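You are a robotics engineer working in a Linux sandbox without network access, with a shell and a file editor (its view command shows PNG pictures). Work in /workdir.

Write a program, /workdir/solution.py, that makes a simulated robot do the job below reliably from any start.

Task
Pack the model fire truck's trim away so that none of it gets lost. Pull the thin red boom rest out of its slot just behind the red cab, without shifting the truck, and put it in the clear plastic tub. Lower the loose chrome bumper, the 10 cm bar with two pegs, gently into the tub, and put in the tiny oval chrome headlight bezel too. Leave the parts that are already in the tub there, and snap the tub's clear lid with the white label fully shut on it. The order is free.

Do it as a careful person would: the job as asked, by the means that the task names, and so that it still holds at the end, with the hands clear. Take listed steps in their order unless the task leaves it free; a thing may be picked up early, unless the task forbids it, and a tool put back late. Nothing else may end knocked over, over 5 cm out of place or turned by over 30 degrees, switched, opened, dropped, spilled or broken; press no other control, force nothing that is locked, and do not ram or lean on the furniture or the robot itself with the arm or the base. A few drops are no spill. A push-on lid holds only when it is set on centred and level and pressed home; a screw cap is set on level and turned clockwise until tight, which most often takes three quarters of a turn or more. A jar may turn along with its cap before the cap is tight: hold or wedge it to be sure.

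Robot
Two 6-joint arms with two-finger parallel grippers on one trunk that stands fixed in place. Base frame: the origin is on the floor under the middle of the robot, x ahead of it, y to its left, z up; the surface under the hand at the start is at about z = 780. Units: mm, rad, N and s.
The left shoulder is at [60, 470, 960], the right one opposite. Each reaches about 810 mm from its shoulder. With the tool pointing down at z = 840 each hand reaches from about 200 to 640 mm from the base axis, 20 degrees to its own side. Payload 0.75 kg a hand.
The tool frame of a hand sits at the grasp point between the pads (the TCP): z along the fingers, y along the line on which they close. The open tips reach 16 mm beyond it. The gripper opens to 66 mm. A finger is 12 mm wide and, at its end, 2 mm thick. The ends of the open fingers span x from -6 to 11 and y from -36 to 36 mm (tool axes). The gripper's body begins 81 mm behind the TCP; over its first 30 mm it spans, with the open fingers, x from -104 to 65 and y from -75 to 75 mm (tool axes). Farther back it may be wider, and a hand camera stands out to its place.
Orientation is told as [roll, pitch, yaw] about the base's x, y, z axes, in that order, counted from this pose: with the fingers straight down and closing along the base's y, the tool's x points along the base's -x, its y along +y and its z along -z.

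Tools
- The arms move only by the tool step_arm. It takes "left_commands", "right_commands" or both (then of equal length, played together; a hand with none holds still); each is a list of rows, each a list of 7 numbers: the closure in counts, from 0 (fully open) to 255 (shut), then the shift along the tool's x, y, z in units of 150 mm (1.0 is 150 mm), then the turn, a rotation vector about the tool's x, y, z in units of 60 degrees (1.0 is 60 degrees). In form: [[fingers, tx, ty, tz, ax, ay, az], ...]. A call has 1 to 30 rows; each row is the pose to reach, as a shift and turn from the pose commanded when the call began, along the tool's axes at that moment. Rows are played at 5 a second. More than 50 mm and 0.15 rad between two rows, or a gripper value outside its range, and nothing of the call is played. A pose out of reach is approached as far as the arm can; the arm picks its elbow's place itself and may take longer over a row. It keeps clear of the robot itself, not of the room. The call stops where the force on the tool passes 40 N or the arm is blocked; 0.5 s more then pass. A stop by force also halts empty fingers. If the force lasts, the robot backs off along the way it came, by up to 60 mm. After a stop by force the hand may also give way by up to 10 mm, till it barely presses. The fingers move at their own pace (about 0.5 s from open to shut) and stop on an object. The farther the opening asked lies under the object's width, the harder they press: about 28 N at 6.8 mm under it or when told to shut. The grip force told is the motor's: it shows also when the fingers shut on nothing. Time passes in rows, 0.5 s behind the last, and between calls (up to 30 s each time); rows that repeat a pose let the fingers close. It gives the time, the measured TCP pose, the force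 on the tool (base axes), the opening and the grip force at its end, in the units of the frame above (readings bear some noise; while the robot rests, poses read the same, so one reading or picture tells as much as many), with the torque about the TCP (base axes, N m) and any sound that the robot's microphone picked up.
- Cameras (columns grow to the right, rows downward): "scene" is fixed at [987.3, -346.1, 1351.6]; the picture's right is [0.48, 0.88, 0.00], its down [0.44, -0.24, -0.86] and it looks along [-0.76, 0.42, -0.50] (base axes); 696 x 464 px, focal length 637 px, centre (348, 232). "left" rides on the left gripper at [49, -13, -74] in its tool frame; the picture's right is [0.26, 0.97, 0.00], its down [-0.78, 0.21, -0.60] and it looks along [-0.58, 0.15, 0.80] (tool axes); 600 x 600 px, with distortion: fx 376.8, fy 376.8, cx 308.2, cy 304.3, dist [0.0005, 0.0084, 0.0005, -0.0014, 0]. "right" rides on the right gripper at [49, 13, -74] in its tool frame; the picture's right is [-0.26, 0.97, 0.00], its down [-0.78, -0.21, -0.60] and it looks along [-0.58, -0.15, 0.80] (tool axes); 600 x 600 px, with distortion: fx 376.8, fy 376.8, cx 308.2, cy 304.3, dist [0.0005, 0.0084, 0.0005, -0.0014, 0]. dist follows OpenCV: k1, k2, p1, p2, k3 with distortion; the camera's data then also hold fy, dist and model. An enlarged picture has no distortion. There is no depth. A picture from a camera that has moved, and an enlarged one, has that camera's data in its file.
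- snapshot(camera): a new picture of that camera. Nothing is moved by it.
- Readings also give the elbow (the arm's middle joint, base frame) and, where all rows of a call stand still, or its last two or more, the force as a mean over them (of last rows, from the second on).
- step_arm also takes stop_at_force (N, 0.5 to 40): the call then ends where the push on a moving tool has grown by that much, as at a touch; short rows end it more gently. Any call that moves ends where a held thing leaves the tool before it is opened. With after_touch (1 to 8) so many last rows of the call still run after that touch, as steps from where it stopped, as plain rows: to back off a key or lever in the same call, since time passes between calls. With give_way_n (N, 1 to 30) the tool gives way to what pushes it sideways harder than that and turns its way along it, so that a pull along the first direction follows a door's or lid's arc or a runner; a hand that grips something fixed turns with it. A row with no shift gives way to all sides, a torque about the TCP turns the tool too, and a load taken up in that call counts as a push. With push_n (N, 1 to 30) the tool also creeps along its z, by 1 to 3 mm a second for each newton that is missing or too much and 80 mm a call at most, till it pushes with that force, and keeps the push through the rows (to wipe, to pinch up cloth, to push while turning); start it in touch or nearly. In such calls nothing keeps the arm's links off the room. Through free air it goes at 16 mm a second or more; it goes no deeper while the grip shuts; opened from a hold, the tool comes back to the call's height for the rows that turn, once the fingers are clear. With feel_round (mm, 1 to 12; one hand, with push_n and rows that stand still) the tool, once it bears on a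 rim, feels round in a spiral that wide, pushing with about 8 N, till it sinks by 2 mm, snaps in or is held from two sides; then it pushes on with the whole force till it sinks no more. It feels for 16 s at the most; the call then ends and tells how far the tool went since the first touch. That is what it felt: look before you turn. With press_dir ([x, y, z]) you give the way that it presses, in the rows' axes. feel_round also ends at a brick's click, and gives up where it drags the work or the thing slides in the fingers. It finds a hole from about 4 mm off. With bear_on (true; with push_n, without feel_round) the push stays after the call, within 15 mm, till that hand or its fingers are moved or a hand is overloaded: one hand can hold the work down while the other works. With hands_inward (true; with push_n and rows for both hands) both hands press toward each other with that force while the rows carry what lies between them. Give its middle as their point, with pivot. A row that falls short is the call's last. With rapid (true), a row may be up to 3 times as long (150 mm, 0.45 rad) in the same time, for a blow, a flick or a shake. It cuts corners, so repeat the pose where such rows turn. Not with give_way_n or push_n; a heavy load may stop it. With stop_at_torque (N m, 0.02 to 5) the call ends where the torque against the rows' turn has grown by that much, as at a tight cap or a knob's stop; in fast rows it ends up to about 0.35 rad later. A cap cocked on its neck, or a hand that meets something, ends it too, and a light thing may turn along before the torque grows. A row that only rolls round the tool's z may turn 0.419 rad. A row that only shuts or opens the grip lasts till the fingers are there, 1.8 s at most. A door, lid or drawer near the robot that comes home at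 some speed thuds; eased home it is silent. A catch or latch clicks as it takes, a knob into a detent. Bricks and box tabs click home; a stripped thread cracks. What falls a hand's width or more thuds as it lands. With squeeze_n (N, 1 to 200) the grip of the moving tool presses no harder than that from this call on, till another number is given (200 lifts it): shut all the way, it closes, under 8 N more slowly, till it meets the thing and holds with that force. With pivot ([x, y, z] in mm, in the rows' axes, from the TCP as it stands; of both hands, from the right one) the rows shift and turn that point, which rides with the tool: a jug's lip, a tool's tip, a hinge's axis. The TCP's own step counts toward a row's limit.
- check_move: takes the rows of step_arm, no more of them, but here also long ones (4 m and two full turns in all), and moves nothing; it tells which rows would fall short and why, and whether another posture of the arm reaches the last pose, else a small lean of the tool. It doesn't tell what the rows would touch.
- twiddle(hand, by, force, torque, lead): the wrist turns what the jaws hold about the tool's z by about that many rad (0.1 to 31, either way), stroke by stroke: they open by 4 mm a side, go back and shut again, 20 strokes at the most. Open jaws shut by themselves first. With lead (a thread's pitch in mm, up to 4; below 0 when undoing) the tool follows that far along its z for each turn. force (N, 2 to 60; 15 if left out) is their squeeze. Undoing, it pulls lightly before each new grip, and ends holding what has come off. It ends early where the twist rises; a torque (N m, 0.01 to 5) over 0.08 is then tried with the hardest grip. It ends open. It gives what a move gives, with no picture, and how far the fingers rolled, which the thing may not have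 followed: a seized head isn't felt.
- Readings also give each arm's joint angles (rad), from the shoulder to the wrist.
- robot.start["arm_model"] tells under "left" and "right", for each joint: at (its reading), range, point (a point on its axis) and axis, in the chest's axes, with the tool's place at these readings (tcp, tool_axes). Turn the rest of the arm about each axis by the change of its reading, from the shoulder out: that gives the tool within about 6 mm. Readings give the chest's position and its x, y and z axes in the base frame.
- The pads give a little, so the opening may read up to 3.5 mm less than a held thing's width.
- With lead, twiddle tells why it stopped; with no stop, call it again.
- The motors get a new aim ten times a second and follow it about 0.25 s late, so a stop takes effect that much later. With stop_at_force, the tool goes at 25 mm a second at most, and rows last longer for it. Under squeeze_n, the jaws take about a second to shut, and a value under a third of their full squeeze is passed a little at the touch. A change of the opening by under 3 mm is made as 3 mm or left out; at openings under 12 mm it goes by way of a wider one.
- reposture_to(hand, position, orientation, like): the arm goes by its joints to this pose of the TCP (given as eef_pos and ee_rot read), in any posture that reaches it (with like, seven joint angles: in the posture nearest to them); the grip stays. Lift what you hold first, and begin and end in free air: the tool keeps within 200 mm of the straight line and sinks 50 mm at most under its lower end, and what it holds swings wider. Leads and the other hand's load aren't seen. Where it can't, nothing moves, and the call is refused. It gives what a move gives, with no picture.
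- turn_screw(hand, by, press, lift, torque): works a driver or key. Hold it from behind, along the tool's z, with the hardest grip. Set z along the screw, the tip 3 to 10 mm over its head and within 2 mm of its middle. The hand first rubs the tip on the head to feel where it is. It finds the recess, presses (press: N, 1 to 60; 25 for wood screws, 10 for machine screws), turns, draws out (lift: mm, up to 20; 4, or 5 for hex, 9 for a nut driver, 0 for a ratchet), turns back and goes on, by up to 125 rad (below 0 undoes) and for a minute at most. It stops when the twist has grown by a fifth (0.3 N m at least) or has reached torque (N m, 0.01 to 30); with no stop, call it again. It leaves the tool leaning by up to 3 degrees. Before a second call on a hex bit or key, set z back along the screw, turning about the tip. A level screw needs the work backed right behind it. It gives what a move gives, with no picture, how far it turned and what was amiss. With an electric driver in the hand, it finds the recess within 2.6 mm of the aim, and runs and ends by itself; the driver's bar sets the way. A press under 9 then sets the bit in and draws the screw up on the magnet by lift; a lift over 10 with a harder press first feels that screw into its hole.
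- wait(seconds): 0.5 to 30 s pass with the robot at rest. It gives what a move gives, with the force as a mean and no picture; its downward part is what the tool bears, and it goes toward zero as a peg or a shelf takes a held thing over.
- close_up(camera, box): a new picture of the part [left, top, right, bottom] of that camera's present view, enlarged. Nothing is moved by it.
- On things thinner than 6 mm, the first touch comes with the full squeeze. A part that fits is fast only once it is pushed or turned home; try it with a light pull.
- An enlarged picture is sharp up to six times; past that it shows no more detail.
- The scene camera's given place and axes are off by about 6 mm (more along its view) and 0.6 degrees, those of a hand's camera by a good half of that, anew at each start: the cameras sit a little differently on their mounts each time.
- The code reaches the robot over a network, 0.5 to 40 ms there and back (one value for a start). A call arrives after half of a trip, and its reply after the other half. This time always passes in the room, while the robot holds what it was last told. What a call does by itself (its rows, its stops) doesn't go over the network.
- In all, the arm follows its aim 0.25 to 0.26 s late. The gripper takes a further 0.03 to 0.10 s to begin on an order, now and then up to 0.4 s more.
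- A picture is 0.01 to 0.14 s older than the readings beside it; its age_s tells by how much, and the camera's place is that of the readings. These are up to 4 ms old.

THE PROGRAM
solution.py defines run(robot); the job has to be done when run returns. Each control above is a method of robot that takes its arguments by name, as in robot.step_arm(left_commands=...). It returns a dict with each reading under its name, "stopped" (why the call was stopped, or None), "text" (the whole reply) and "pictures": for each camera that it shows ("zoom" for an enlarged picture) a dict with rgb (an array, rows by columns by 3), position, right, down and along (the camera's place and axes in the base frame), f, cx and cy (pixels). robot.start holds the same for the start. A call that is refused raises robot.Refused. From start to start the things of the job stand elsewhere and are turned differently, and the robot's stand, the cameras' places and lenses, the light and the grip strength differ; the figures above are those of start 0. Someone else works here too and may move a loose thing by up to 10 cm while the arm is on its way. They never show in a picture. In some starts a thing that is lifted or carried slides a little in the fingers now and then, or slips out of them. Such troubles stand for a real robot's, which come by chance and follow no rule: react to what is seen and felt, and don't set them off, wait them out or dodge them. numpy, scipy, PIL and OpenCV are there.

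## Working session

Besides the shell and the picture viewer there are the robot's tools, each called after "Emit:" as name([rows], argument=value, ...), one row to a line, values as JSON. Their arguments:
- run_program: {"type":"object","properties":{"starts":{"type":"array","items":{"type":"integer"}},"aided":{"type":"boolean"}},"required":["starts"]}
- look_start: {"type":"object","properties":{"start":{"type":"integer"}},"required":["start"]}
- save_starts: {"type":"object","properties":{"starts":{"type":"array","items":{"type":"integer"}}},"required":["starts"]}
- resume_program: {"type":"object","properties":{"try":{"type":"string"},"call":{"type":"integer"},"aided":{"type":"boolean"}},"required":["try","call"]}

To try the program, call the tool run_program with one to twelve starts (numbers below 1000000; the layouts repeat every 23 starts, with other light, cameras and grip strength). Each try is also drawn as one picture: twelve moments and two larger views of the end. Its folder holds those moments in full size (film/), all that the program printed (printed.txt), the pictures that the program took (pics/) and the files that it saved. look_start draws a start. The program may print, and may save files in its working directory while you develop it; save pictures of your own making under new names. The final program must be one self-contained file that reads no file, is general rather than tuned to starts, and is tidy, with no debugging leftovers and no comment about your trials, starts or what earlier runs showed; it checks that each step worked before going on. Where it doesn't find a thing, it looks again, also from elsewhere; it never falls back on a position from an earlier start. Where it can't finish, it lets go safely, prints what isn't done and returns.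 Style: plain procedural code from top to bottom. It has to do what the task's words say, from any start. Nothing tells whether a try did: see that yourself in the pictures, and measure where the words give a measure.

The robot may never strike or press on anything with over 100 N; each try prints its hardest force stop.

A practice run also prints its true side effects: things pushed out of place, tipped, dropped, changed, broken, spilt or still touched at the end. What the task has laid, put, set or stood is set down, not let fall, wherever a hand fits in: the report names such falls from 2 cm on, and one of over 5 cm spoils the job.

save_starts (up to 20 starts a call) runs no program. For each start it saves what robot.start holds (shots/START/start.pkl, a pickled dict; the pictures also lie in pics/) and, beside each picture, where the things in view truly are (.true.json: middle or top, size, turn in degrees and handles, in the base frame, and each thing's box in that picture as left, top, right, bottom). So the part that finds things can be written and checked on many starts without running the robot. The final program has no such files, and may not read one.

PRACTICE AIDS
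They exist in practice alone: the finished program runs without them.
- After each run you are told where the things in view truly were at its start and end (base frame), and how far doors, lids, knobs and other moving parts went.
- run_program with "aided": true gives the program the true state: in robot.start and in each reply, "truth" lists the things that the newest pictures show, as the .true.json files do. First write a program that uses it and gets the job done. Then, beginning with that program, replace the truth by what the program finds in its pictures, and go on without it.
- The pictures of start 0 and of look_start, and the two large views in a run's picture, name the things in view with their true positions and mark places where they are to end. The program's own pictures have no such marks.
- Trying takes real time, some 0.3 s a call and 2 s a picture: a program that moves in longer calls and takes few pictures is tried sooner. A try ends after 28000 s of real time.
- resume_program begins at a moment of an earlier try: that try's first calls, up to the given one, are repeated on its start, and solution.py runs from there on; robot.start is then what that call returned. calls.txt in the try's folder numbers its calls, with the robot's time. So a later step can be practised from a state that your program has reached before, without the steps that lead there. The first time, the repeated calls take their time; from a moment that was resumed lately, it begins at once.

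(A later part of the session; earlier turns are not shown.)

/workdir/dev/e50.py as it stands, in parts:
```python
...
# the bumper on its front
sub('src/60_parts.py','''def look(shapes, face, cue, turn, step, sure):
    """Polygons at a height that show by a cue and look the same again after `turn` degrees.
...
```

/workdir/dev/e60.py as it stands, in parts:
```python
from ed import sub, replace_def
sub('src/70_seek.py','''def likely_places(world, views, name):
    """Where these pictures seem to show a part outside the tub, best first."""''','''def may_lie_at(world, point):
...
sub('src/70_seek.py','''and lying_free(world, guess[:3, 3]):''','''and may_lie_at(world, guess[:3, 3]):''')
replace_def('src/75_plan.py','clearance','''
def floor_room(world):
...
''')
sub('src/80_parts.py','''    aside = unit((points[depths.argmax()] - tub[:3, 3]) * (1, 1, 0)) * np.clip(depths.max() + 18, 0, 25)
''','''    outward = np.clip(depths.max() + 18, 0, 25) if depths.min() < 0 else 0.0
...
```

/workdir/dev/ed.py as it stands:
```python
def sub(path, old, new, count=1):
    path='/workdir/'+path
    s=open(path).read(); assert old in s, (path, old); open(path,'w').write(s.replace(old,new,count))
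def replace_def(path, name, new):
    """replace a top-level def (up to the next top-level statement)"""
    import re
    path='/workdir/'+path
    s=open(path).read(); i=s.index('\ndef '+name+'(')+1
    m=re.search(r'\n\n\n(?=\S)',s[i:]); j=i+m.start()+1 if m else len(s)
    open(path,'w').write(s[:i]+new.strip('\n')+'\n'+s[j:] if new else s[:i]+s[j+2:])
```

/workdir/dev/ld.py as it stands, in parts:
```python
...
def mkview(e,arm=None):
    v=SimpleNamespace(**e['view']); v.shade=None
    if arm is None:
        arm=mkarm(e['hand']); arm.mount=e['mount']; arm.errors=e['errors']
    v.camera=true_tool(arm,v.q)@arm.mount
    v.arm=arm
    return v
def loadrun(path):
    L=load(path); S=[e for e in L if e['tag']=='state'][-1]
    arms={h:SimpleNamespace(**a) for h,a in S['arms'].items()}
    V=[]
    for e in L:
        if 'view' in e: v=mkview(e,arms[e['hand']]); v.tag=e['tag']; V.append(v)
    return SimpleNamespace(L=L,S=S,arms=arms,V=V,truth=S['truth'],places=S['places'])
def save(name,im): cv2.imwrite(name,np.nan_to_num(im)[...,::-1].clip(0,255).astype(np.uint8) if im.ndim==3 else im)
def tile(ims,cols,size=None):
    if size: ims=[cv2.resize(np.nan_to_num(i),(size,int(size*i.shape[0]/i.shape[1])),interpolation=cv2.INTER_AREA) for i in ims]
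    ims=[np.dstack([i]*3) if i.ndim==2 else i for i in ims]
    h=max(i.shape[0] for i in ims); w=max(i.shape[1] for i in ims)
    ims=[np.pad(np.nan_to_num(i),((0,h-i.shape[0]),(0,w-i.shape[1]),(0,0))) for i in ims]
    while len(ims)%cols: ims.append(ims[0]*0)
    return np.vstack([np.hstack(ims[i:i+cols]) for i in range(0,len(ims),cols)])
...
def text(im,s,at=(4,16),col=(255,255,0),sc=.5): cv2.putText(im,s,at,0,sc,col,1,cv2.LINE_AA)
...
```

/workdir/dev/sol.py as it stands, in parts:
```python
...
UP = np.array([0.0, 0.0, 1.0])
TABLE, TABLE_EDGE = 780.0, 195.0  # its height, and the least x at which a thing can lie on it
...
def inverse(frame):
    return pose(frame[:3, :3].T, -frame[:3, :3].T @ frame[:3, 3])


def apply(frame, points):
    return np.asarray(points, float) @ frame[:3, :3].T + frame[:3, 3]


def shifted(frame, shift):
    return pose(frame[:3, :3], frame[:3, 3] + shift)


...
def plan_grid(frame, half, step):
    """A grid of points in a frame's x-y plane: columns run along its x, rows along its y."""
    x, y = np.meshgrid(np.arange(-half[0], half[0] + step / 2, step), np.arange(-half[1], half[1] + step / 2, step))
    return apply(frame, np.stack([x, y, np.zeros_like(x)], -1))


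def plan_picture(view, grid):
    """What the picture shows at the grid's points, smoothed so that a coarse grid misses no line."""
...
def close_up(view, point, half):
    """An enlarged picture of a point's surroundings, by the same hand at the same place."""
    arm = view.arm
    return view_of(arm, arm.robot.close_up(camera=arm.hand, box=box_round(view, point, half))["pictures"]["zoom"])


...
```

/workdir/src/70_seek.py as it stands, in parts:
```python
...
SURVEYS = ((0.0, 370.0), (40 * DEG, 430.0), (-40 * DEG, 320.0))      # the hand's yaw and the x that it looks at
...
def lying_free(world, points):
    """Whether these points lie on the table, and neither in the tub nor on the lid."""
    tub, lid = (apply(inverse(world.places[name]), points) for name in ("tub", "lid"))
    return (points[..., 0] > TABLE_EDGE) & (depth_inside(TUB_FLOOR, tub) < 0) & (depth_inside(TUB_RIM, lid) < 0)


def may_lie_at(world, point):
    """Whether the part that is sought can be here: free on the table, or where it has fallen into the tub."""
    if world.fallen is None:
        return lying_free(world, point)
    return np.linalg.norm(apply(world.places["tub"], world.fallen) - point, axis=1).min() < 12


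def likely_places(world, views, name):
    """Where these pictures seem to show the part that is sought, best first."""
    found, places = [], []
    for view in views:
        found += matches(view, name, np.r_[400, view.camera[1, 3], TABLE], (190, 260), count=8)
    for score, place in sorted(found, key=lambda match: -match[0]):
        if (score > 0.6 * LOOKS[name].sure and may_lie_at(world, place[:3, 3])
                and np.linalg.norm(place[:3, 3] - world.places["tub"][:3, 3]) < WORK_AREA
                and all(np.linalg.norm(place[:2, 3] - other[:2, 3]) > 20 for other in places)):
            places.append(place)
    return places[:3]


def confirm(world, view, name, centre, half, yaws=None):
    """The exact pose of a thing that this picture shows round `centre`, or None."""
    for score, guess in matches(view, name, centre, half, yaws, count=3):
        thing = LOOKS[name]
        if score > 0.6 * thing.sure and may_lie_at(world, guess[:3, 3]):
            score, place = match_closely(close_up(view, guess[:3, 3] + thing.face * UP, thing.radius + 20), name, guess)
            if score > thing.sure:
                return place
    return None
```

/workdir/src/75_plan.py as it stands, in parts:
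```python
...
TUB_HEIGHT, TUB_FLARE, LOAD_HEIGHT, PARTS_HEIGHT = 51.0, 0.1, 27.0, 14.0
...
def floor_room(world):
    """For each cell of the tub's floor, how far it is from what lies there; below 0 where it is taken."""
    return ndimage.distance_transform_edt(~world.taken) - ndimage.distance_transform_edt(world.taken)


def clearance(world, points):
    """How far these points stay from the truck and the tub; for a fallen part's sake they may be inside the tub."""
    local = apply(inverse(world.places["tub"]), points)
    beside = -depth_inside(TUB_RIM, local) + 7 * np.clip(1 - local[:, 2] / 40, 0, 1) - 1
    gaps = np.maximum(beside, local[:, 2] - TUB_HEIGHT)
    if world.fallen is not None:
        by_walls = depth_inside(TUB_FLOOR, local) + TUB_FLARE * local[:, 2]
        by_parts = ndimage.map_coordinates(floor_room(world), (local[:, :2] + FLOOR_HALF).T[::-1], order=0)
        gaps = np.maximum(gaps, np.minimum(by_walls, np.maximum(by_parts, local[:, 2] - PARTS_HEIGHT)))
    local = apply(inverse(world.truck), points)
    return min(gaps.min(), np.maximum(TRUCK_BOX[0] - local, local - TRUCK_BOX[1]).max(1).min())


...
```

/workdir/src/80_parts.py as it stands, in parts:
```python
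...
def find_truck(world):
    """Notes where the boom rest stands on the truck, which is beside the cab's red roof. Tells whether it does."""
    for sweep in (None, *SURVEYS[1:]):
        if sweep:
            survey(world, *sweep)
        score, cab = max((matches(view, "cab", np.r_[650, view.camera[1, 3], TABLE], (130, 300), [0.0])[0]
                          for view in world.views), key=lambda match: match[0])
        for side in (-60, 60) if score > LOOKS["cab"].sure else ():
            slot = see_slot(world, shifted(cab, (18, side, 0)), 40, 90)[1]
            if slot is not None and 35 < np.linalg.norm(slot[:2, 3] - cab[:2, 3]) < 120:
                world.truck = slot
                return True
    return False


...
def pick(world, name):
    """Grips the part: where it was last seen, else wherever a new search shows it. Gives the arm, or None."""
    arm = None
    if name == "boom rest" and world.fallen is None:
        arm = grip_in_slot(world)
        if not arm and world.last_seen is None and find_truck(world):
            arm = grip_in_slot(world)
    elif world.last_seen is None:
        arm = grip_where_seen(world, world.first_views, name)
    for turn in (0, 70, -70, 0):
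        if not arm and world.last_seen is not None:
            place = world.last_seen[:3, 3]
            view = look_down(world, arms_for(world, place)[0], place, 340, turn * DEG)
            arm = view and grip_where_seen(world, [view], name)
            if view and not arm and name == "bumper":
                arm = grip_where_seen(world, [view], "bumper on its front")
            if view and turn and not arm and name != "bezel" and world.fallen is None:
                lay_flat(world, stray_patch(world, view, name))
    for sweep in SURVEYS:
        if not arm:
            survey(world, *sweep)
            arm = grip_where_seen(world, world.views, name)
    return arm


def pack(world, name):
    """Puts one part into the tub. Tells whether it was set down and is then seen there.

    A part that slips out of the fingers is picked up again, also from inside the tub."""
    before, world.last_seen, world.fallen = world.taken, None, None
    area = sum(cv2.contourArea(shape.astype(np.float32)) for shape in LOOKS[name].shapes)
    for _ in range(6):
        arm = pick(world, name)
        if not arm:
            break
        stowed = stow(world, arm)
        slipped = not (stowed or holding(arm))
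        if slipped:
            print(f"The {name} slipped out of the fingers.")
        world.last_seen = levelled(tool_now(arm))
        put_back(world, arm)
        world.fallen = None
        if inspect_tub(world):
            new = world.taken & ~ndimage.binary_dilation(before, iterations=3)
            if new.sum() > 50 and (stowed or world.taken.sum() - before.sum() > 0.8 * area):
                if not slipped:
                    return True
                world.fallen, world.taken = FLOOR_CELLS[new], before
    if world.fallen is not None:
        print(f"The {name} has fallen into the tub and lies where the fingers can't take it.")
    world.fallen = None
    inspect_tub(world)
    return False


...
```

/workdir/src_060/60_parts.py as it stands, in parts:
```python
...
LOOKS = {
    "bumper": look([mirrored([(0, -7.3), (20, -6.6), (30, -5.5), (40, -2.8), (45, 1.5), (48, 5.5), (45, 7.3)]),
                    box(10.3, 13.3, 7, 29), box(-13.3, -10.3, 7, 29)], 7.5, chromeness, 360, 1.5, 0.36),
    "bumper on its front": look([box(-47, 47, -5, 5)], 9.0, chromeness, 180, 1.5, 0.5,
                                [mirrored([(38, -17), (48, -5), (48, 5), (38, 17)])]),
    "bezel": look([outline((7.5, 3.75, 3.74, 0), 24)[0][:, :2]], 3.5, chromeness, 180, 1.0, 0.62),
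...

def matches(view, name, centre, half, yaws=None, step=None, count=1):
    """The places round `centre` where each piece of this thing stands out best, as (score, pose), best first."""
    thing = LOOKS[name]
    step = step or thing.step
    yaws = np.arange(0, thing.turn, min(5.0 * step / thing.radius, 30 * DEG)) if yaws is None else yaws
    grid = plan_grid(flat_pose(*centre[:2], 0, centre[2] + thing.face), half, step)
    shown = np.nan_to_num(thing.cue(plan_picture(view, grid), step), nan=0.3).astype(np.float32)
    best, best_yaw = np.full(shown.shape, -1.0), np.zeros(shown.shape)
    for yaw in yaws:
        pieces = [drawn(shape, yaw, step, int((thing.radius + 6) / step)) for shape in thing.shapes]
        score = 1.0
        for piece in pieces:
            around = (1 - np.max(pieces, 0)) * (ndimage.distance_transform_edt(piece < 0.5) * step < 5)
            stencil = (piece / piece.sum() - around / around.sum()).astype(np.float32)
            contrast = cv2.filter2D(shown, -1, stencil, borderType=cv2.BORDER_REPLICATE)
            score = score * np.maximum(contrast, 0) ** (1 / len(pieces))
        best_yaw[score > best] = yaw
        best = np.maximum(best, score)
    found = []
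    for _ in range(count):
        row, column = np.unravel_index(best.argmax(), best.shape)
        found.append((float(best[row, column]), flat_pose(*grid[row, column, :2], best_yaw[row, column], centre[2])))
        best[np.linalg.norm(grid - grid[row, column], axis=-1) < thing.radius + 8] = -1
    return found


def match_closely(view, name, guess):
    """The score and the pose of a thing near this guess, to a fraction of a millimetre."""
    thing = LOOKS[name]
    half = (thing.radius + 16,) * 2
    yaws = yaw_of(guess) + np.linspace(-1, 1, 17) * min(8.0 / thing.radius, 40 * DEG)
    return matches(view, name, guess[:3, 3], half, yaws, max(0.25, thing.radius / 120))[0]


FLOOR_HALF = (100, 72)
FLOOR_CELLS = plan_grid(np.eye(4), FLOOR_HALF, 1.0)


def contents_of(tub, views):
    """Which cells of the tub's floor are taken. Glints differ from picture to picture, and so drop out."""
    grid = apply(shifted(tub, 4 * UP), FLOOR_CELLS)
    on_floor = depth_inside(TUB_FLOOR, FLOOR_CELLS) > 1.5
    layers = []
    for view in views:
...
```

```bash
cd /workdir; cat dev/ld.py dev/mont.py; for s in 0 1 3 4 5; do echo == $s; awk '/DROPPED/{n++} n==1' runs/061_start$s/trace.txt | grep -v -e survey -e tub_off -e refit -e find_ring | cut -c1-190 | head -16; done
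```

```text
from sol import *
import glob,time
np.set_printoptions(precision=2,suppress=True,linewidth=200)
def load(path): return pickle.load(open(f'/workdir/runs/{path}/log.pkl','rb'))
def mkarm(hand): return SimpleNamespace(hand=hand,mount=nominal_mount(hand),errors=np.zeros(9),mount_known=True)
def mkview(e,arm=None):
    v=SimpleNamespace(**e['view']); v.shade=None
    if arm is None:
        arm=mkarm(e['hand']); arm.mount=e['mount']; arm.errors=e['errors']
    v.camera=true_tool(arm,v.q)@arm.mount
    v.arm=arm
    return v
def loadrun(path):
    L=load(path); S=[e for e in L if e['tag']=='state'][-1]
    arms={h:SimpleNamespace(**a) for h,a in S['arms'].items()}
    V=[]
    for e in L:
        if 'view' in e: v=mkview(e,arms[e['hand']]); v.tag=e['tag']; V.append(v)
    return SimpleNamespace(L=L,S=S,arms=arms,V=V,truth=S['truth'],places=S['places'])
def save(name,im): cv2.imwrite(name,np.nan_to_num(im)[...,::-1].clip(0,255).astype(np.uint8) if im.ndim==3 else im)
def tile(ims,cols,size=None):
    if size: ims=[cv2.resize(np.nan_to_num(i),(size,int(size*i.shape[0]/i.shape[1])),interpolation=cv2.INTER_AREA) for i in ims]
    ims=[np.dstack([i]*3) if i.ndim==2 else i for i in ims]
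    h=max(i.shape[0] for i in ims); w=max(i.shape[1] for i in ims)
    ims=[np.pad(np.nan_to_num(i),((0,h-i.shape[0]),(0,w-i.shape[1]),(0,0))) for i in ims]
    while len(ims)%cols: ims.append(ims[0]*0)
    return np.vstack([np.hstack(ims[i:i+cols]) for i in range(0,len(ims),cols)])
def dots(im,px,col=(255,0,0),r=1):
    for p in np.asarray(px).reshape(-1,2): cv2.circle(im,(int(round(p[0])),int(round(p[1]))),r,col,-1)
def text(im,s,at=(4,16),col=(255,255,0),sc=.5): cv2.putText(im,s,at,0,sc,col,1,cv2.LINE_AA)
def ray(v,px):
    d=np.r_[(np.array(px,float)-v.centre)/v.focal,1]; return v.camera[:3,3],unit(v.camera[:3,:3]@d)
def tri(obs):
    A=np.zeros((3,3)); b=np.zeros(3)
    for v,px in obs:
        o,d=ray(v,px); M=np.eye(3)-np.outer(d,d); A+=M; b+=M@o
    p=np.linalg.solve(A,b); return p,np.array([np.linalg.norm(np.cross(p-ray(v,px)[0],ray(v,px)[1])) for v,px in obs])
import sys,cv2,numpy as np
def mont(files,out,cols,w):
    ims=[]
    for f in files:
        im=cv2.imread(f) if isinstance(f,str) else f
        im=cv2.resize(im,(w,int(im.shape[0]*w/im.shape[1])),interpolation=cv2.INTER_AREA)
        ims.append(im)
    h=max(i.shape[0] for i in ims)
    ims=[np.pad(i,((0,h-i.shape[0]),(0,0),(0,0))) for i in ims]
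    while len(ims)%cols: ims.append(ims[0]*0)
    cv2.imwrite(out,np.vstack([np.hstack(ims[i:i+cols]) for i in range(0,len(ims),cols)]))
if __name__=='__main__':
    mont(sys.argv[4:],sys.argv[1],int(sys.argv[2]),int(sys.argv[3]))
== 0
  67   142s      !! DROPPED at -36
  68   144s  stow  left -> False 
  71   148s       TRUTH chrome bumper [453.0, 52.0, 800.0] -49.0 90
  76   157s  inspect_tub  -> True ('[ 5.3 -1.5  0.3]', 2798, None)
  78   160s   likely_places  (view) bumper -> () 
  78   160s   likely_places  (view) bumper on its front -> (<444.0 45.8 780.0 y127.3 t0.0>) 
  78   160s    best_grasp  bumper on its front <444.0 45.8 780.0 y127.3 t0.0> -> left c15.0 w10 <444.0 42.0 797.8 y127.3 t8.0> [ 0.1  0.1 -1. ] 
  81   165s     match_closely view bumper on its front <443.5 46.8 780.0 y127.3 t0.0> -> (0.61 <443.6 47.3 780.0 y129.7 t0.0>) 
  81   165s    confirm  view bumper on its front [444.   45.8 780. ] (110 110) -> <443.6 47.3 780.0 y129.7 t0.0> 
  87   174s    arrive left <443.9 43.6 799.3 y129.7 t8.0> [ 0.1  0.1 -1. ] -> True off [-0.4  0.1 -0.4] F [-1. -0.  5.]
  89   177s    take left bumper on its front <443.6 47.3 780.0 y129.7 t0.0> 10.00 -> True tip [444.   47.6 781.9] open 7.6 F [-14.  18.   5.]
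  89   177s   grip_lying  bumper on its front <444.0 45.8 780.0 y127.3 t0.0> -> left 
  89   177s  pick  bumper -> left 
  90   180s   lift_clear  left -> True 
  91   180s        TRUTH parts tub [415.0, 43.0, 805.0] -125.0 0
  91   180s        TRUTH chrome bumper [446.0, 54.0, 813.0] -140.0 76
== 1
  69   141s      !! DROPPED at -30
  70   146s  stow  left -> False 
  73   150s       TRUTH chrome bumper [392.0, 91.0, 794.0] -122.0 0
  79   161s  inspect_tub  -> True ('[-9.  15.6 -0.3]', 3428, None)
  82   167s   likely_places  (view) bumper -> () 
  82   167s   likely_places  (view) bumper on its front -> () 
  84   170s   likely_places  (view) bumper -> (<400.5 99.8 780.0 y142.3 t0.0>) 
  84   170s    best_grasp  bumper <400.5 99.8 780.0 y142.3 t0.0> -> None 
  84   170s   grip_lying  bumper <400.5 99.8 780.0 y142.3 t0.0> -> None 
  84   170s   likely_places  (view) bumper on its front -> () 
  86   175s   likely_places  (view) bumper -> (<397.5 102.0 780.0 y151.2 t0.0>) 
  86   175s    best_grasp  bumper <397.5 102.0 780.0 y151.2 t0.0> -> None 
  86   175s   grip_lying  bumper <397.5 102.0 780.0 y151.2 t0.0> -> None 
  86   175s   likely_places  (view) bumper on its front -> () 
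  88   179s   likely_places  (view) bumper -> () 
  88   179s   likely_places  (view) bumper on its front -> () 
== 3
  87   183s      !! DROPPED at -34
  88   184s  stow  left -> False 
  91   188s       TRUTH chrome bumper [394.0, 40.0, 800.0] 118.0 90
  97   197s  inspect_tub  -> True ('[ 19.9 -14.4   0.1]', 2717, None)
  99   200s   likely_places  (view) bumper -> () 
  99   200s   likely_places  (view) bumper on its front -> (<396.0 44.3 780.0 y118.2 t0.0>) 
  99   200s    best_grasp  bumper on its front <396.0 44.3 780.0 y118.2 t0.0> -> left c23.6 w10 <398.1 43.8 798.6 y118.5 t8.0> [ 0.5 -0.4 -0.8] 
 102   206s     match_closely view bumper on its front <398.5 39.3 780.0 y118.2 t0.0> -> (0.55 <399.0 38.7 780.0 y117.0 t0.0>) 
 102   206s    confirm  view bumper on its front [396.   44.3 780. ] (110 110) -> <399.0 38.7 780.0 y117.0 t0.0> 
 102   206s    best_grasp  bumper on its front <399.0 38.7 780.0 y117.0 t0.0> -> left c20.1 w10 <400.4 36.0 798.0 y117.0 t0.0> [ 0.5 -0.4 -0.8] 
 105   209s     match_closely view bumper on its front <398.5 39.7 780.0 y118.2 t0.0> -> (0.49 <398.7 39.8 780.0 y117.0 t0.0>) 
 105   209s    confirm  view bumper on its front [399.   38.7 780. ] (110 110) -> None 
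 105   209s   grip_lying  bumper on its front <396.0 44.3 780.0 y118.2 t0.0> -> None 
 107   212s   likely_places  (view) bumper -> () 
 107   212s   likely_places  (view) bumper on its front -> () 
 109   216s   likely_places  (view) bumper -> (<376.5 52.8 780.0 y-146.5 t0.0>) 
== 4
  67   130s      !! DROPPED at -44
  68   131s  stow  left -> False 
  71   135s       TRUTH chrome bumper [411.0, 82.0, 800.0] 104.0 90
  77   144s  inspect_tub  -> True ('[-6.3 10.1  0.2]', 2719, None)
  79   147s   likely_places  (view) bumper -> () 
  79   147s   likely_places  (view) bumper on its front -> () 
  81   150s   likely_places  (view) bumper -> () 
  81   150s   likely_places  (view) bumper on its front -> () 
  83   155s   likely_places  (view) bumper -> () 
  83   155s   likely_places  (view) bumper on its front -> (<420.0 78.9 780.0 y100.0 t0.0>) 
  83   155s    best_grasp  bumper on its front <420.0 78.9 780.0 y100.0 t0.0> -> left c15.0 w10 <419.7 80.4 799.6 y100.0 t16.0> [ 0.5 -0.3 -0.8] 
  86   161s     match_closely view bumper on its front <421.0 72.4 780.0 y100.0 t0.0> -> (0.49 <368.0 59.9 780.0 y90.3 t0.0>) 
  86   161s    confirm  view bumper on its front [420.   78.9 780. ] (110 110) -> None 
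  86   161s   grip_lying  bumper on its front <420.0 78.9 780.0 y100.0 t0.0> -> None 
  88   164s   likely_places  (view) bumper -> () 
  88   164s   likely_places  (view) bumper on its front -> () 
== 5
  68   141s      !! DROPPED at -47
  69   142s  stow  left -> False 
  72   146s       TRUTH chrome bumper [412.0, 33.0, 800.0] 103.0 90
  78   156s  inspect_tub  -> True ('[-0.1 -4.1 -0.1]', 2753, None)
  80   159s   likely_places  (view) bumper -> () 
  80   159s   likely_places  (view) bumper on its front -> () 
  82   163s   likely_places  (view) bumper -> () 
  82   163s   likely_places  (view) bumper on its front -> () 
  84   168s   likely_places  (view) bumper -> () 
  84   168s   likely_places  (view) bumper on its front -> (<420.0 32.2 780.0 y100.0 t0.0>) 
  84   168s    best_grasp  bumper on its front <420.0 32.2 780.0 y100.0 t0.0> -> left c17.5 w10 <420.5 29.2 798.0 y100.0 t0.0> [ 0.5 -0.4 -0.8] 
  87   174s     match_closely view bumper on its front <422.5 27.2 780.0 y100.0 t0.0> -> (0.48 <422.3 28.9 780.0 y103.6 t0.0>) 
  87   174s    confirm  view bumper on its front [420.   32.2 780. ] (110 110) -> None 
  87   174s   grip_lying  bumper on its front <420.0 32.2 780.0 y100.0 t0.0> -> None 
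  89   176s   likely_places  (view) bumper -> () 
  89   176s   likely_places  (view) bumper on its front -> () 
```

```bash
cd /workdir; awk '/DROPPED/{n++} n==1' runs/061_start0/trace.txt | grep -v -e survey -e tub_off -e refit -e find_ring | cut -c1-190 | sed -n 14,36p; echo; awk '/DROPPED/{n++} n==2' runs/061_start0/trace.txt | grep -v -e survey -e tub_off -e refit -e find_ring | cut -c1-190 | head -14;  echo; awk '/DROPPED/{n++} n==2' runs/061_start2/trace.txt | grep -v -e survey -e tub_off -e refit -e find_ring | cut -c1-190 | head -30
```

```text
  90   180s   lift_clear  left -> True 
  91   180s        TRUTH parts tub [415.0, 43.0, 805.0] -125.0 0
  91   180s        TRUTH chrome bumper [446.0, 54.0, 813.0] -140.0 76
  91   180s   tub_in_place  -> True 
  93   186s   has_slid left -> False tip [449.6  16.4 845.1] open 7.6 F [ 20. -25.  -1.]
  98   193s   arrive left <445.3 13.9 799.6 y56.2 t8.0> [-0. -0. -1.] -> True off [0.5 0.2 0.3] F [ 5. -5.  5.]
  99   193s        TRUTH chrome bumper [458.0, 18.0, 804.0] 147.0 77
  99   193s   tub_in_place  -> True 
 103   199s   let_go left 14.60 -> None tip [448.4  15.  852.3] open 14.7 F [ 2. -1. -8.]
 103   199s  stow  left -> True 
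 106   204s       TRUTH chrome bumper [461.0, 16.0, 800.0] -123.0 90
 111   212s  inspect_tub  -> True ('[ 5.  -1.4 -0. ]', 2926, None)
 111   212s pack  bumper -> True 
 116   224s     match_closely view boom rest in its slot <633.7 55.0 780.0 y0.0 t0.0> -> (0.90 <634.4 54.7 780.0 y2.2 t0.0>) 
 116   224s    confirm  view boom rest in its slot [633.7  55.  780. ] (90 130) arr -> <634.4 54.7 780.0 y2.2 t0.0> 
 122   232s    arrive left <607.2 53.7 871.7 y2.2 t47.0> [ 0.6  0.  -0.8] -> True off [-0.2  0.6  1. ] F [-20.  20.   3.]
 123   234s    take left boom rest <634.4 56.2 849.8 y2.2 t90.0> 3.00 -> True tip [622.1  54.  862.3] open 2.8 F [-18.  20.   2.]
 123   234s   grip_in_slot  -> left 
 123   234s  pick  boom rest -> left 
 125   242s   lift_clear  left -> True 
 126   242s        TRUTH boom rest [540.0, 50.0, 895.0] -89.0 1
 126   242s        TRUTH model fire truck [640.0, -51.0, 824.0] -89.0 0
 126   242s   tub_in_place  -> True 

 129   249s      !! DROPPED at -28
 130   250s  stow  left -> False 
 135   262s       TRUTH boom rest [440.0, 55.0, 795.0] -125.0 0
 140   270s  inspect_tub  -> True ('[ 5.2 -1.6  0.1]', 3404, None)
 145   282s     match_closely view boom rest in its slot <650.4 87.7 780.0 y0.0 t0.0> -> (0.39 <635.1 87.7 780.0 y2.2 t0.0>) 
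 145   282s    confirm  view boom rest in its slot [634.4  54.7 780. ] (90 130) arr -> None 
 145   282s   grip_in_slot  -> None 
 148   290s   likely_places  (view) boom rest -> () 
 150   292s   likely_places  (view) boom rest -> () 
 150   292s   stray_patch  view boom rest -> None 
 150   292s   lay_flat  None -> None 
 152   297s   likely_places  (view) boom rest -> () 
 152   297s   stray_patch  view boom rest -> None 
 152   297s   lay_flat  None -> None 

 152   295s      !! DROPPED at -39
 153   296s  stow  left -> False 
 157   304s       TRUTH boom rest [383.0, 95.0, 783.0] -31.0 90
 157   304s       TRUTH chrome bumper [380.0, 19.0, 785.0] -12.0 151
 163   313s  inspect_tub  -> True ('[-6.1  4.4 -0.1]', 3600, None)
 165   316s   likely_places  (view) boom rest -> (<388.5 92.6 780.0 y61.9 t0.0>) 
 165   316s    best_grasp  boom rest <388.5 92.6 780.0 y61.9 t0.0> -> left c8.9 w18 <385.1 86.2 795.9 y61.9 t16.0> [ 0.5 -0.4 -0.8] 
 168   322s     match_closely view boom rest <388.0 90.6 780.0 y61.9 t0.0> -> (0.92 <387.5 90.6 780.0 y59.8 t0.0>) 
 168   322s    confirm  view boom rest [388.5  92.6 780. ] (110 110) -> <387.5 90.6 780.0 y59.8 t0.0> 
 179   337s    arrive left <383.8 84.3 797.4 y59.8 t16.0> [ 0.5 -0.4 -0.8] -> True off [0.4 0.1 0. ] F [-12.  14.   4.]
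 181   340s    take left boom rest <387.5 90.6 780.0 y59.8 t0.0> 17.70 -> True tip [388.6  89.  782.4] open 16.7 F [-9. 11.  7.]
 181   340s   grip_lying  boom rest <388.5 92.6 780.0 y61.9 t0.0> -> left 
 181   340s  pick  boom rest -> left 
 182   342s   lift_clear  left -> True 
 183   342s        TRUTH boom rest [388.0, 97.0, 793.0] -91.0 90
 183   342s        TRUTH chrome bumper [381.0, 21.0, 785.0] -12.0 151
 183   342s   tub_in_place  -> True 
 184   346s   has_slid left -> False tip [384.  104.  848.7] open 16.7 F [-16.  18.  -1.]
 189   353s   arrive left <387.9 98.4 799.2 y121.5 t16.0> [-0. -0. -1.] -> True off [ 0.5 -0.5  1.4] F [-2.  4.  5.]
 190   353s        TRUTH boom rest [379.0, 106.0, 784.0] -15.0 90
 190   353s   tub_in_place  -> True 
 194   360s   let_go left 23.70 -> None tip [383.  106.4 852. ] open 23.6 F [ 2. -2. -8.]
 194   360s  stow  left -> True 
 197   363s       TRUTH boom rest [379.0, 107.0, 783.0] 35.0 90
 197   363s       TRUTH parts tub [385.0, 54.0, 805.0] -179.0 0
 203   372s  inspect_tub  -> True ('[-6.   4.7 -0.1]', 3589, None)
 203   372s pack  boom rest -> True 
 203   372s   likely_places  (view view view view) bezel -> (<296.0 219.0 780.0 y60.0 t0.0> <362.0 263.4 780.0 y0.0 t0.0> <357.0 182.3 780.0 y0.0 t0.0>) 
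 203   372s    best_grasp  bezel <296.0 219.0 780.0 y60.0 t0.0> -> left c2.8 w8 <294.5 216.4 796.0 y60.0 t0.0> [ 0.5 -0.3 -0.8] 
 207   381s     match_closely view bezel <296.0 218.0 780.0 y60.0 t0.0> -> (0.69 <296.0 218.0 780.0 y55.0 t0.0>) 
```

```bash
cd /workdir/dev; cat > t60.py <<'EOF'
from ld import *
ims=[]
for s in (0,1,2,3,4,5):
    R=loadrun(f'061_start{s}')
    # the first inspect view after the first drop
    idx=[i for i,e in enumerate(R.L) if e['tag']=='taken']
    e=R.L[idx[1]]; tub=e['tub']
    vs=[x for x in R.L[idx[0]:idx[1]] if 'view' in x][-3:]
    v=mkview(vs[0],R.arms[vs[0]['hand']])
    im=np.nan_to_num(plan_picture(v,plan_grid(shifted(tub,6*UP),(100,72),0.5))).astype(np.uint8).copy()
    new=e['taken']&~ndimage.binary_dilation(R.L[idx[0]]['taken'],iterations=3)
    m=cv2.resize(new.astype(np.uint8),im.shape[1::-1],interpolation=cv2.INTER_NEAREST)
    cs,_=cv2.findContours(m,cv2.RETR_LIST,cv2.CHAIN_APPROX_NONE); cv2.drawContours(im,cs,-1,(0,255,0),1)
    text(im,str(s)); ims.append(im)
save('m1.png',tile(ims,3))
EOF
python3 t60.py
```

```text
(no output)
```

View /workdir/dev/m1.png

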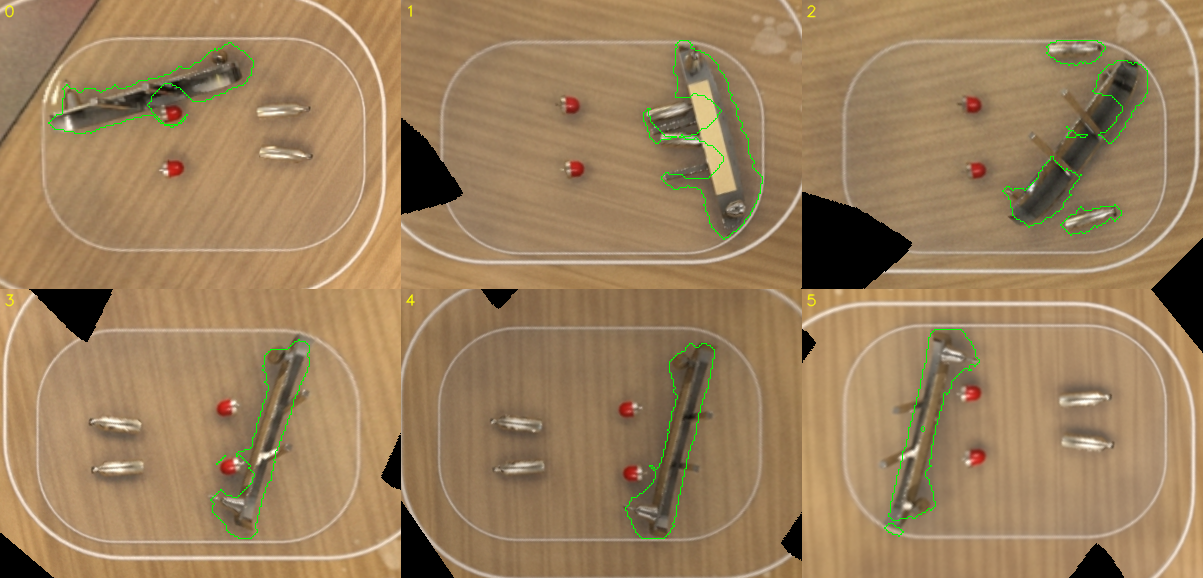

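```bash
cd /workdir; for s in 0 1 2 3 4 5; do echo == $s; grep -E "DROPPED|TRUTH (chrome|boom|headl)| take |pack " runs/061_start$s/trace.txt | sed -E 's/<[^>]*>//; s/F \[.*//; s/ +/ /g' | cut -c1-90 | awk '/DROPPED/{p=1} p{print} /pack/{p=0}'; done
```

```text
== 0
 67 142s !! DROPPED at -36
 71 148s TRUTH chrome bumper [453.0, 52.0, 800.0] -49.0 90
 89 177s take left bumper on its front 10.00 -> True tip [444. 47.6 781.9] open 7.6 
 91 180s TRUTH chrome bumper [446.0, 54.0, 813.0] -140.0 76
 99 193s TRUTH chrome bumper [458.0, 18.0, 804.0] 147.0 77
 106 204s TRUTH chrome bumper [461.0, 16.0, 800.0] -123.0 90
 111 212s pack bumper -> True 
 129 249s !! DROPPED at -28
 135 262s TRUTH boom rest [440.0, 55.0, 795.0] -125.0 0
 203 385s pack boom rest -> False 
 219 410s !! DROPPED at -40
 223 416s TRUTH headlight bezel [406.0, 85.0, 783.0] -68.0 0
 302 553s pack bezel -> False 
== 1
 69 141s !! DROPPED at -30
 73 150s TRUTH chrome bumper [392.0, 91.0, 794.0] -122.0 0
 138 280s pack bumper -> False 
 156 316s !! DROPPED at -44
 161 328s TRUTH boom rest [339.0, 9.0, 783.0] 166.0 90
 261 542s pack boom rest -> False 
 278 573s !! DROPPED at -31
 283 586s TRUTH headlight bezel [351.0, 59.0, 783.0] 17.0 0
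 373 749s take left bezel 7.50 -> True tip [353.5 58.5 782.3] open 6.5 
 375 751s TRUTH headlight bezel [351.0, 57.0, 792.0] 19.0 1
 384 770s TRUTH headlight bezel [389.0, -3.0, 784.0] 162.0 1
 392 787s TRUTH boom rest [338.0, 11.0, 783.0] 165.0 90
 392 787s TRUTH chrome bumper [391.0, 93.0, 794.0] -122.0 0
 398 797s pack bezel -> True 
== 2
 67 140s !! DROPPED at -36
 71 149s TRUTH chrome bumper [406.0, 68.0, 796.0] -44.0 120
 97 197s take left bumper on its front 10.00 -> True tip [397.8 74.6 781.8] open 12.4 
 99 200s TRUTH chrome bumper [404.0, 65.0, 801.0] -45.0 168
 103 211s TRUTH chrome bumper [328.0, 478.0, 889.0] 89.0 163
 121 238s TRUTH chrome bumper [381.0, 20.0, 790.0] -13.0 166
 128 250s TRUTH chrome bumper [381.0, 22.0, 785.0] -13.0 151
 134 259s pack bumper -> True 
 152 295s !! DROPPED at -39
 157 304s TRUTH boom rest [383.0, 95.0, 783.0] -31.0 90
 157 304s TRUTH chrome bumper [380.0, 19.0, 785.0] -12.0 151
 181 340s take left boom rest 17.70 -> True tip [388.6 89. 782.4] open 16.7 
 183 342s TRUTH boom rest [388.0, 97.0, 793.0] -91.0 90
 183 342s TRUTH chrome bumper [381.0, 21.0, 785.0] -12.0 151
 190 353s TRUTH boom rest [379.0, 106.0, 784.0] -15.0 90
 197 363s TRUTH boom rest [379.0, 107.0, 783.0] 35.0 90
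 203 372s pack boom rest -> True 
 220 402s !! DROPPED at -21
 224 409s TRUTH headlight bezel [361.0, 59.0, 783.0] -2.0 0
 295 540s pack bezel -> False 
== 3
 87 183s !! DROPPED at -34
 91 188s TRUTH chrome bumper [394.0, 40.0, 800.0] 118.0 90
 173 341s pack bumper -> False 
 191 376s !! DROPPED at -35
 196 388s TRUTH boom rest [380.0, 13.0, 783.0] 65.0 90
 227 448s take left boom rest 17.70 -> True tip [377.4 18.4 781.1] open 16.8 
 229 450s TRUTH boom rest [384.0, 13.0, 790.0] -56.0 90
 229 450s TRUTH chrome bumper [395.0, 36.0, 800.0] 120.0 90
 236 461s TRUTH boom rest [355.0, 0.0, 788.0] 138.0 91
 243 470s TRUTH boom rest [356.0, 0.0, 783.0] 34.0 90
 249 481s pack boom rest -> True 
 265 508s !! DROPPED at -36
 270 516s TRUTH headlight bezel [428.0, 59.0, 783.0] 27.0 0
 347 656s pack bezel -> False 
== 4
 67 130s !! DROPPED at -44
 71 135s TRUTH chrome bumper [411.0, 82.0, 800.0] 104.0 90
 138 262s pack bumper -> False 
 161 307s !! DROPPED at -28
 166 320s TRUTH boom rest [424.0, 52.0, 785.0] 6.0 81
 166 320s TRUTH chrome bumper [406.0, 88.0, 800.0] -105.0 90
 193 362s take left boom rest 17.70 -> True tip [430.6 45.3 781.8] open 16.6 
 195 364s TRUTH boom rest [426.0, 52.0, 793.0] -33.0 87
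 195 364s TRUTH chrome bumper [408.0, 91.0, 800.0] 61.0 90
 202 375s TRUTH boom rest [363.0, 58.0, 786.0] -85.0 86
 209 387s TRUTH boom rest [364.0, 57.0, 783.0] -43.0 90
 215 396s pack boom rest -> True 
 231 423s !! DROPPED at -20
 236 434s TRUTH headlight bezel [395.0, 120.0, 783.0] 8.0 0
 318 566s pack bezel -> False 
== 5
 68 141s !! DROPPED at -47
 72 146s TRUTH chrome bumper [412.0, 33.0, 800.0] 103.0 90
 139 274s pack bumper -> False 
 157 310s !! DROPPED at -40
 163 324s TRUTH boom rest [434.0, 52.0, 783.0] -54.0 90
 163 324s TRUTH chrome bumper [399.0, 26.0, 796.0] -154.0 120
 183 357s take left boom rest 17.70 -> True tip [437. 50.4 781.1] open 16.6 
 185 360s TRUTH boom rest [440.0, 57.0, 794.0] -34.0 90
 185 360s TRUTH chrome bumper [407.0, 28.0, 796.0] -149.0 120
 188 368s TRUTH boom rest [332.0, 470.0, 883.0] 79.0 90
 192 375s TRUTH boom rest [331.0, 470.0, 883.0] 84.0 90
 195 380s TRUTH boom rest [331.0, 471.0, 883.0] 92.0 90
 203 394s TRUTH boom rest [382.0, 3.0, 785.0] 123.0 90
 210 404s TRUTH boom rest [383.0, 2.0, 783.0] -140.0 90
 215 412s pack boom rest -> True 
 231 439s !! DROPPED at -13
 237 453s TRUTH headlight bezel [356.0, 70.0, 783.0] -16.0 180
 259 485s TRUTH boom rest [375.0, 43.0, 783.0] 166.0 90
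 259 485s TRUTH chrome bumper [401.0, 44.0, 798.0] -98.0 113
 259 485s TRUTH headlight bezel [364.0, 65.0, 783.0] -8.0 180
 322 601s pack bezel -> False 
```

```bash
cd /workdir/dev; cat > e61.py <<'EOF'
from ed import sub, replace_def
sub('src/60_parts.py','''def matches(view, name, centre, half, yaws=None, step=None, count=1):
    """The places round `centre` where each piece of this thing stands out best, as (score, pose), best first."""''',
'''def matches(world, view, name, centre, half, yaws=None, step=None, count=1):
    """The places round `centre` where each piece of this thing stands out best, as (score, pose), best first.

    While a part that has fallen into the tub is sought, only the floor that it has taken counts."""''')
sub('src/60_parts.py','''nan=0.3).astype(np.float32)
''','''nan=0.3).astype(np.float32)
    if world.fallen is not None:
        shown *= on_floor_map(world.fallen, apply(inverse(world.places["tub"]), grid))
''')
sub('src/60_parts.py','def match_closely(view, name, guess):','def match_closely(world, view, name, guess):')
sub('src/60_parts.py','return matches(view, name, guess','return matches(world, view, name, guess')
sub('src/60_parts.py','''FLOOR_CELLS = plan_grid(np.eye(4), FLOOR_HALF, 1.0)

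''','''FLOOR_CELLS = plan_grid(np.eye(4), FLOOR_HALF, 1.0)


def on_floor_map(values, points):
    """What a map of the floor's cells holds under these points (in the tub's frame); 0 beyond it."""
    return ndimage.map_coordinates(values, np.moveaxis(points[..., 1::-1] + FLOOR_HALF[::-1], -1, 0), order=0)

''')
replace_def('src/70_seek.py','may_lie_at','')
sub('src/70_seek.py','and may_lie_at(world, place[:3, 3])','and (world.fallen is not None or lying_free(world, place[:3, 3]))')
sub('src/70_seek.py','found += matches(view, name','found += matches(world, view, name')
replace_def('src/70_seek.py','confirm','''
def confirm(world, view, name, centre, half, yaws=None):
    """The exact pose of a thing that this picture shows round `centre`, or None."""
    thing = LOOKS[name]
    for score, guess in matches(world, view, name, centre, half, yaws, count=3):
        if score > 0.6 * thing.sure and (world.fallen is not None or lying_free(world, guess[:3, 3])):
            enlarged = close_up(view, guess[:3, 3] + thing.face * UP, thing.radius + 20)
            score, place = match_closely(world, enlarged, name, guess)
            if score > thing.sure * (1 if world.fallen is None else 0.75):
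                return place
    return None
''')
sub('src/75_plan.py','''        by_parts = ndimage.map_coordinates(floor_room(world), (local[:, :2] + FLOOR_HALF).T[::-1], order=0)
        gaps = np.maximum(gaps, np.minimum(by_walls, np.maximum(by_parts, local[:, 2] - PARTS_HEIGHT)))
''','''        by_parts = np.maximum(on_floor_map(floor_room(world), local), local[:, 2] - PARTS_HEIGHT)
        gaps = np.maximum(gaps, np.minimum(by_walls, by_parts))
''')
sub('src/80_parts.py','''        score, cab = max((matches(view, "cab", np.r_[650, view.camera[1, 3], TABLE], (130, 300), [0.0])[0]''','''        score, cab = max((matches(world, view, "cab", np.r_[650, view.camera[1, 3], TABLE], (130, 300), [0.0])[0]''')
sub('src/80_parts.py','''    for sweep in SURVEYS:
        if not arm:
''','''    for sweep in SURVEYS:
        if not arm and world.fallen is None:
''')
sub('src/80_parts.py','world.fallen, world.taken = FLOOR_CELLS[new], before','world.fallen, world.taken = ndimage.distance_transform_edt(~new) < 7, before')
EOF
python3 e61.py; cd ..; awk 'length>120' src/*.py; sed -i "s/^PENDING=.*/PENDING={'bumper':1,'boom rest':0,'bezel':1}; RNG=[None]; AT=[None]; BAND=(-50,-22)/; s/for name in (\"bumper\", \"boom rest\", \"bezel\"):/for name in (\"bumper\", \"bezel\"):/" dev/indrop.py; dev/build.sh trace.py indrop.py
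```

```text
1964 solution.py
```

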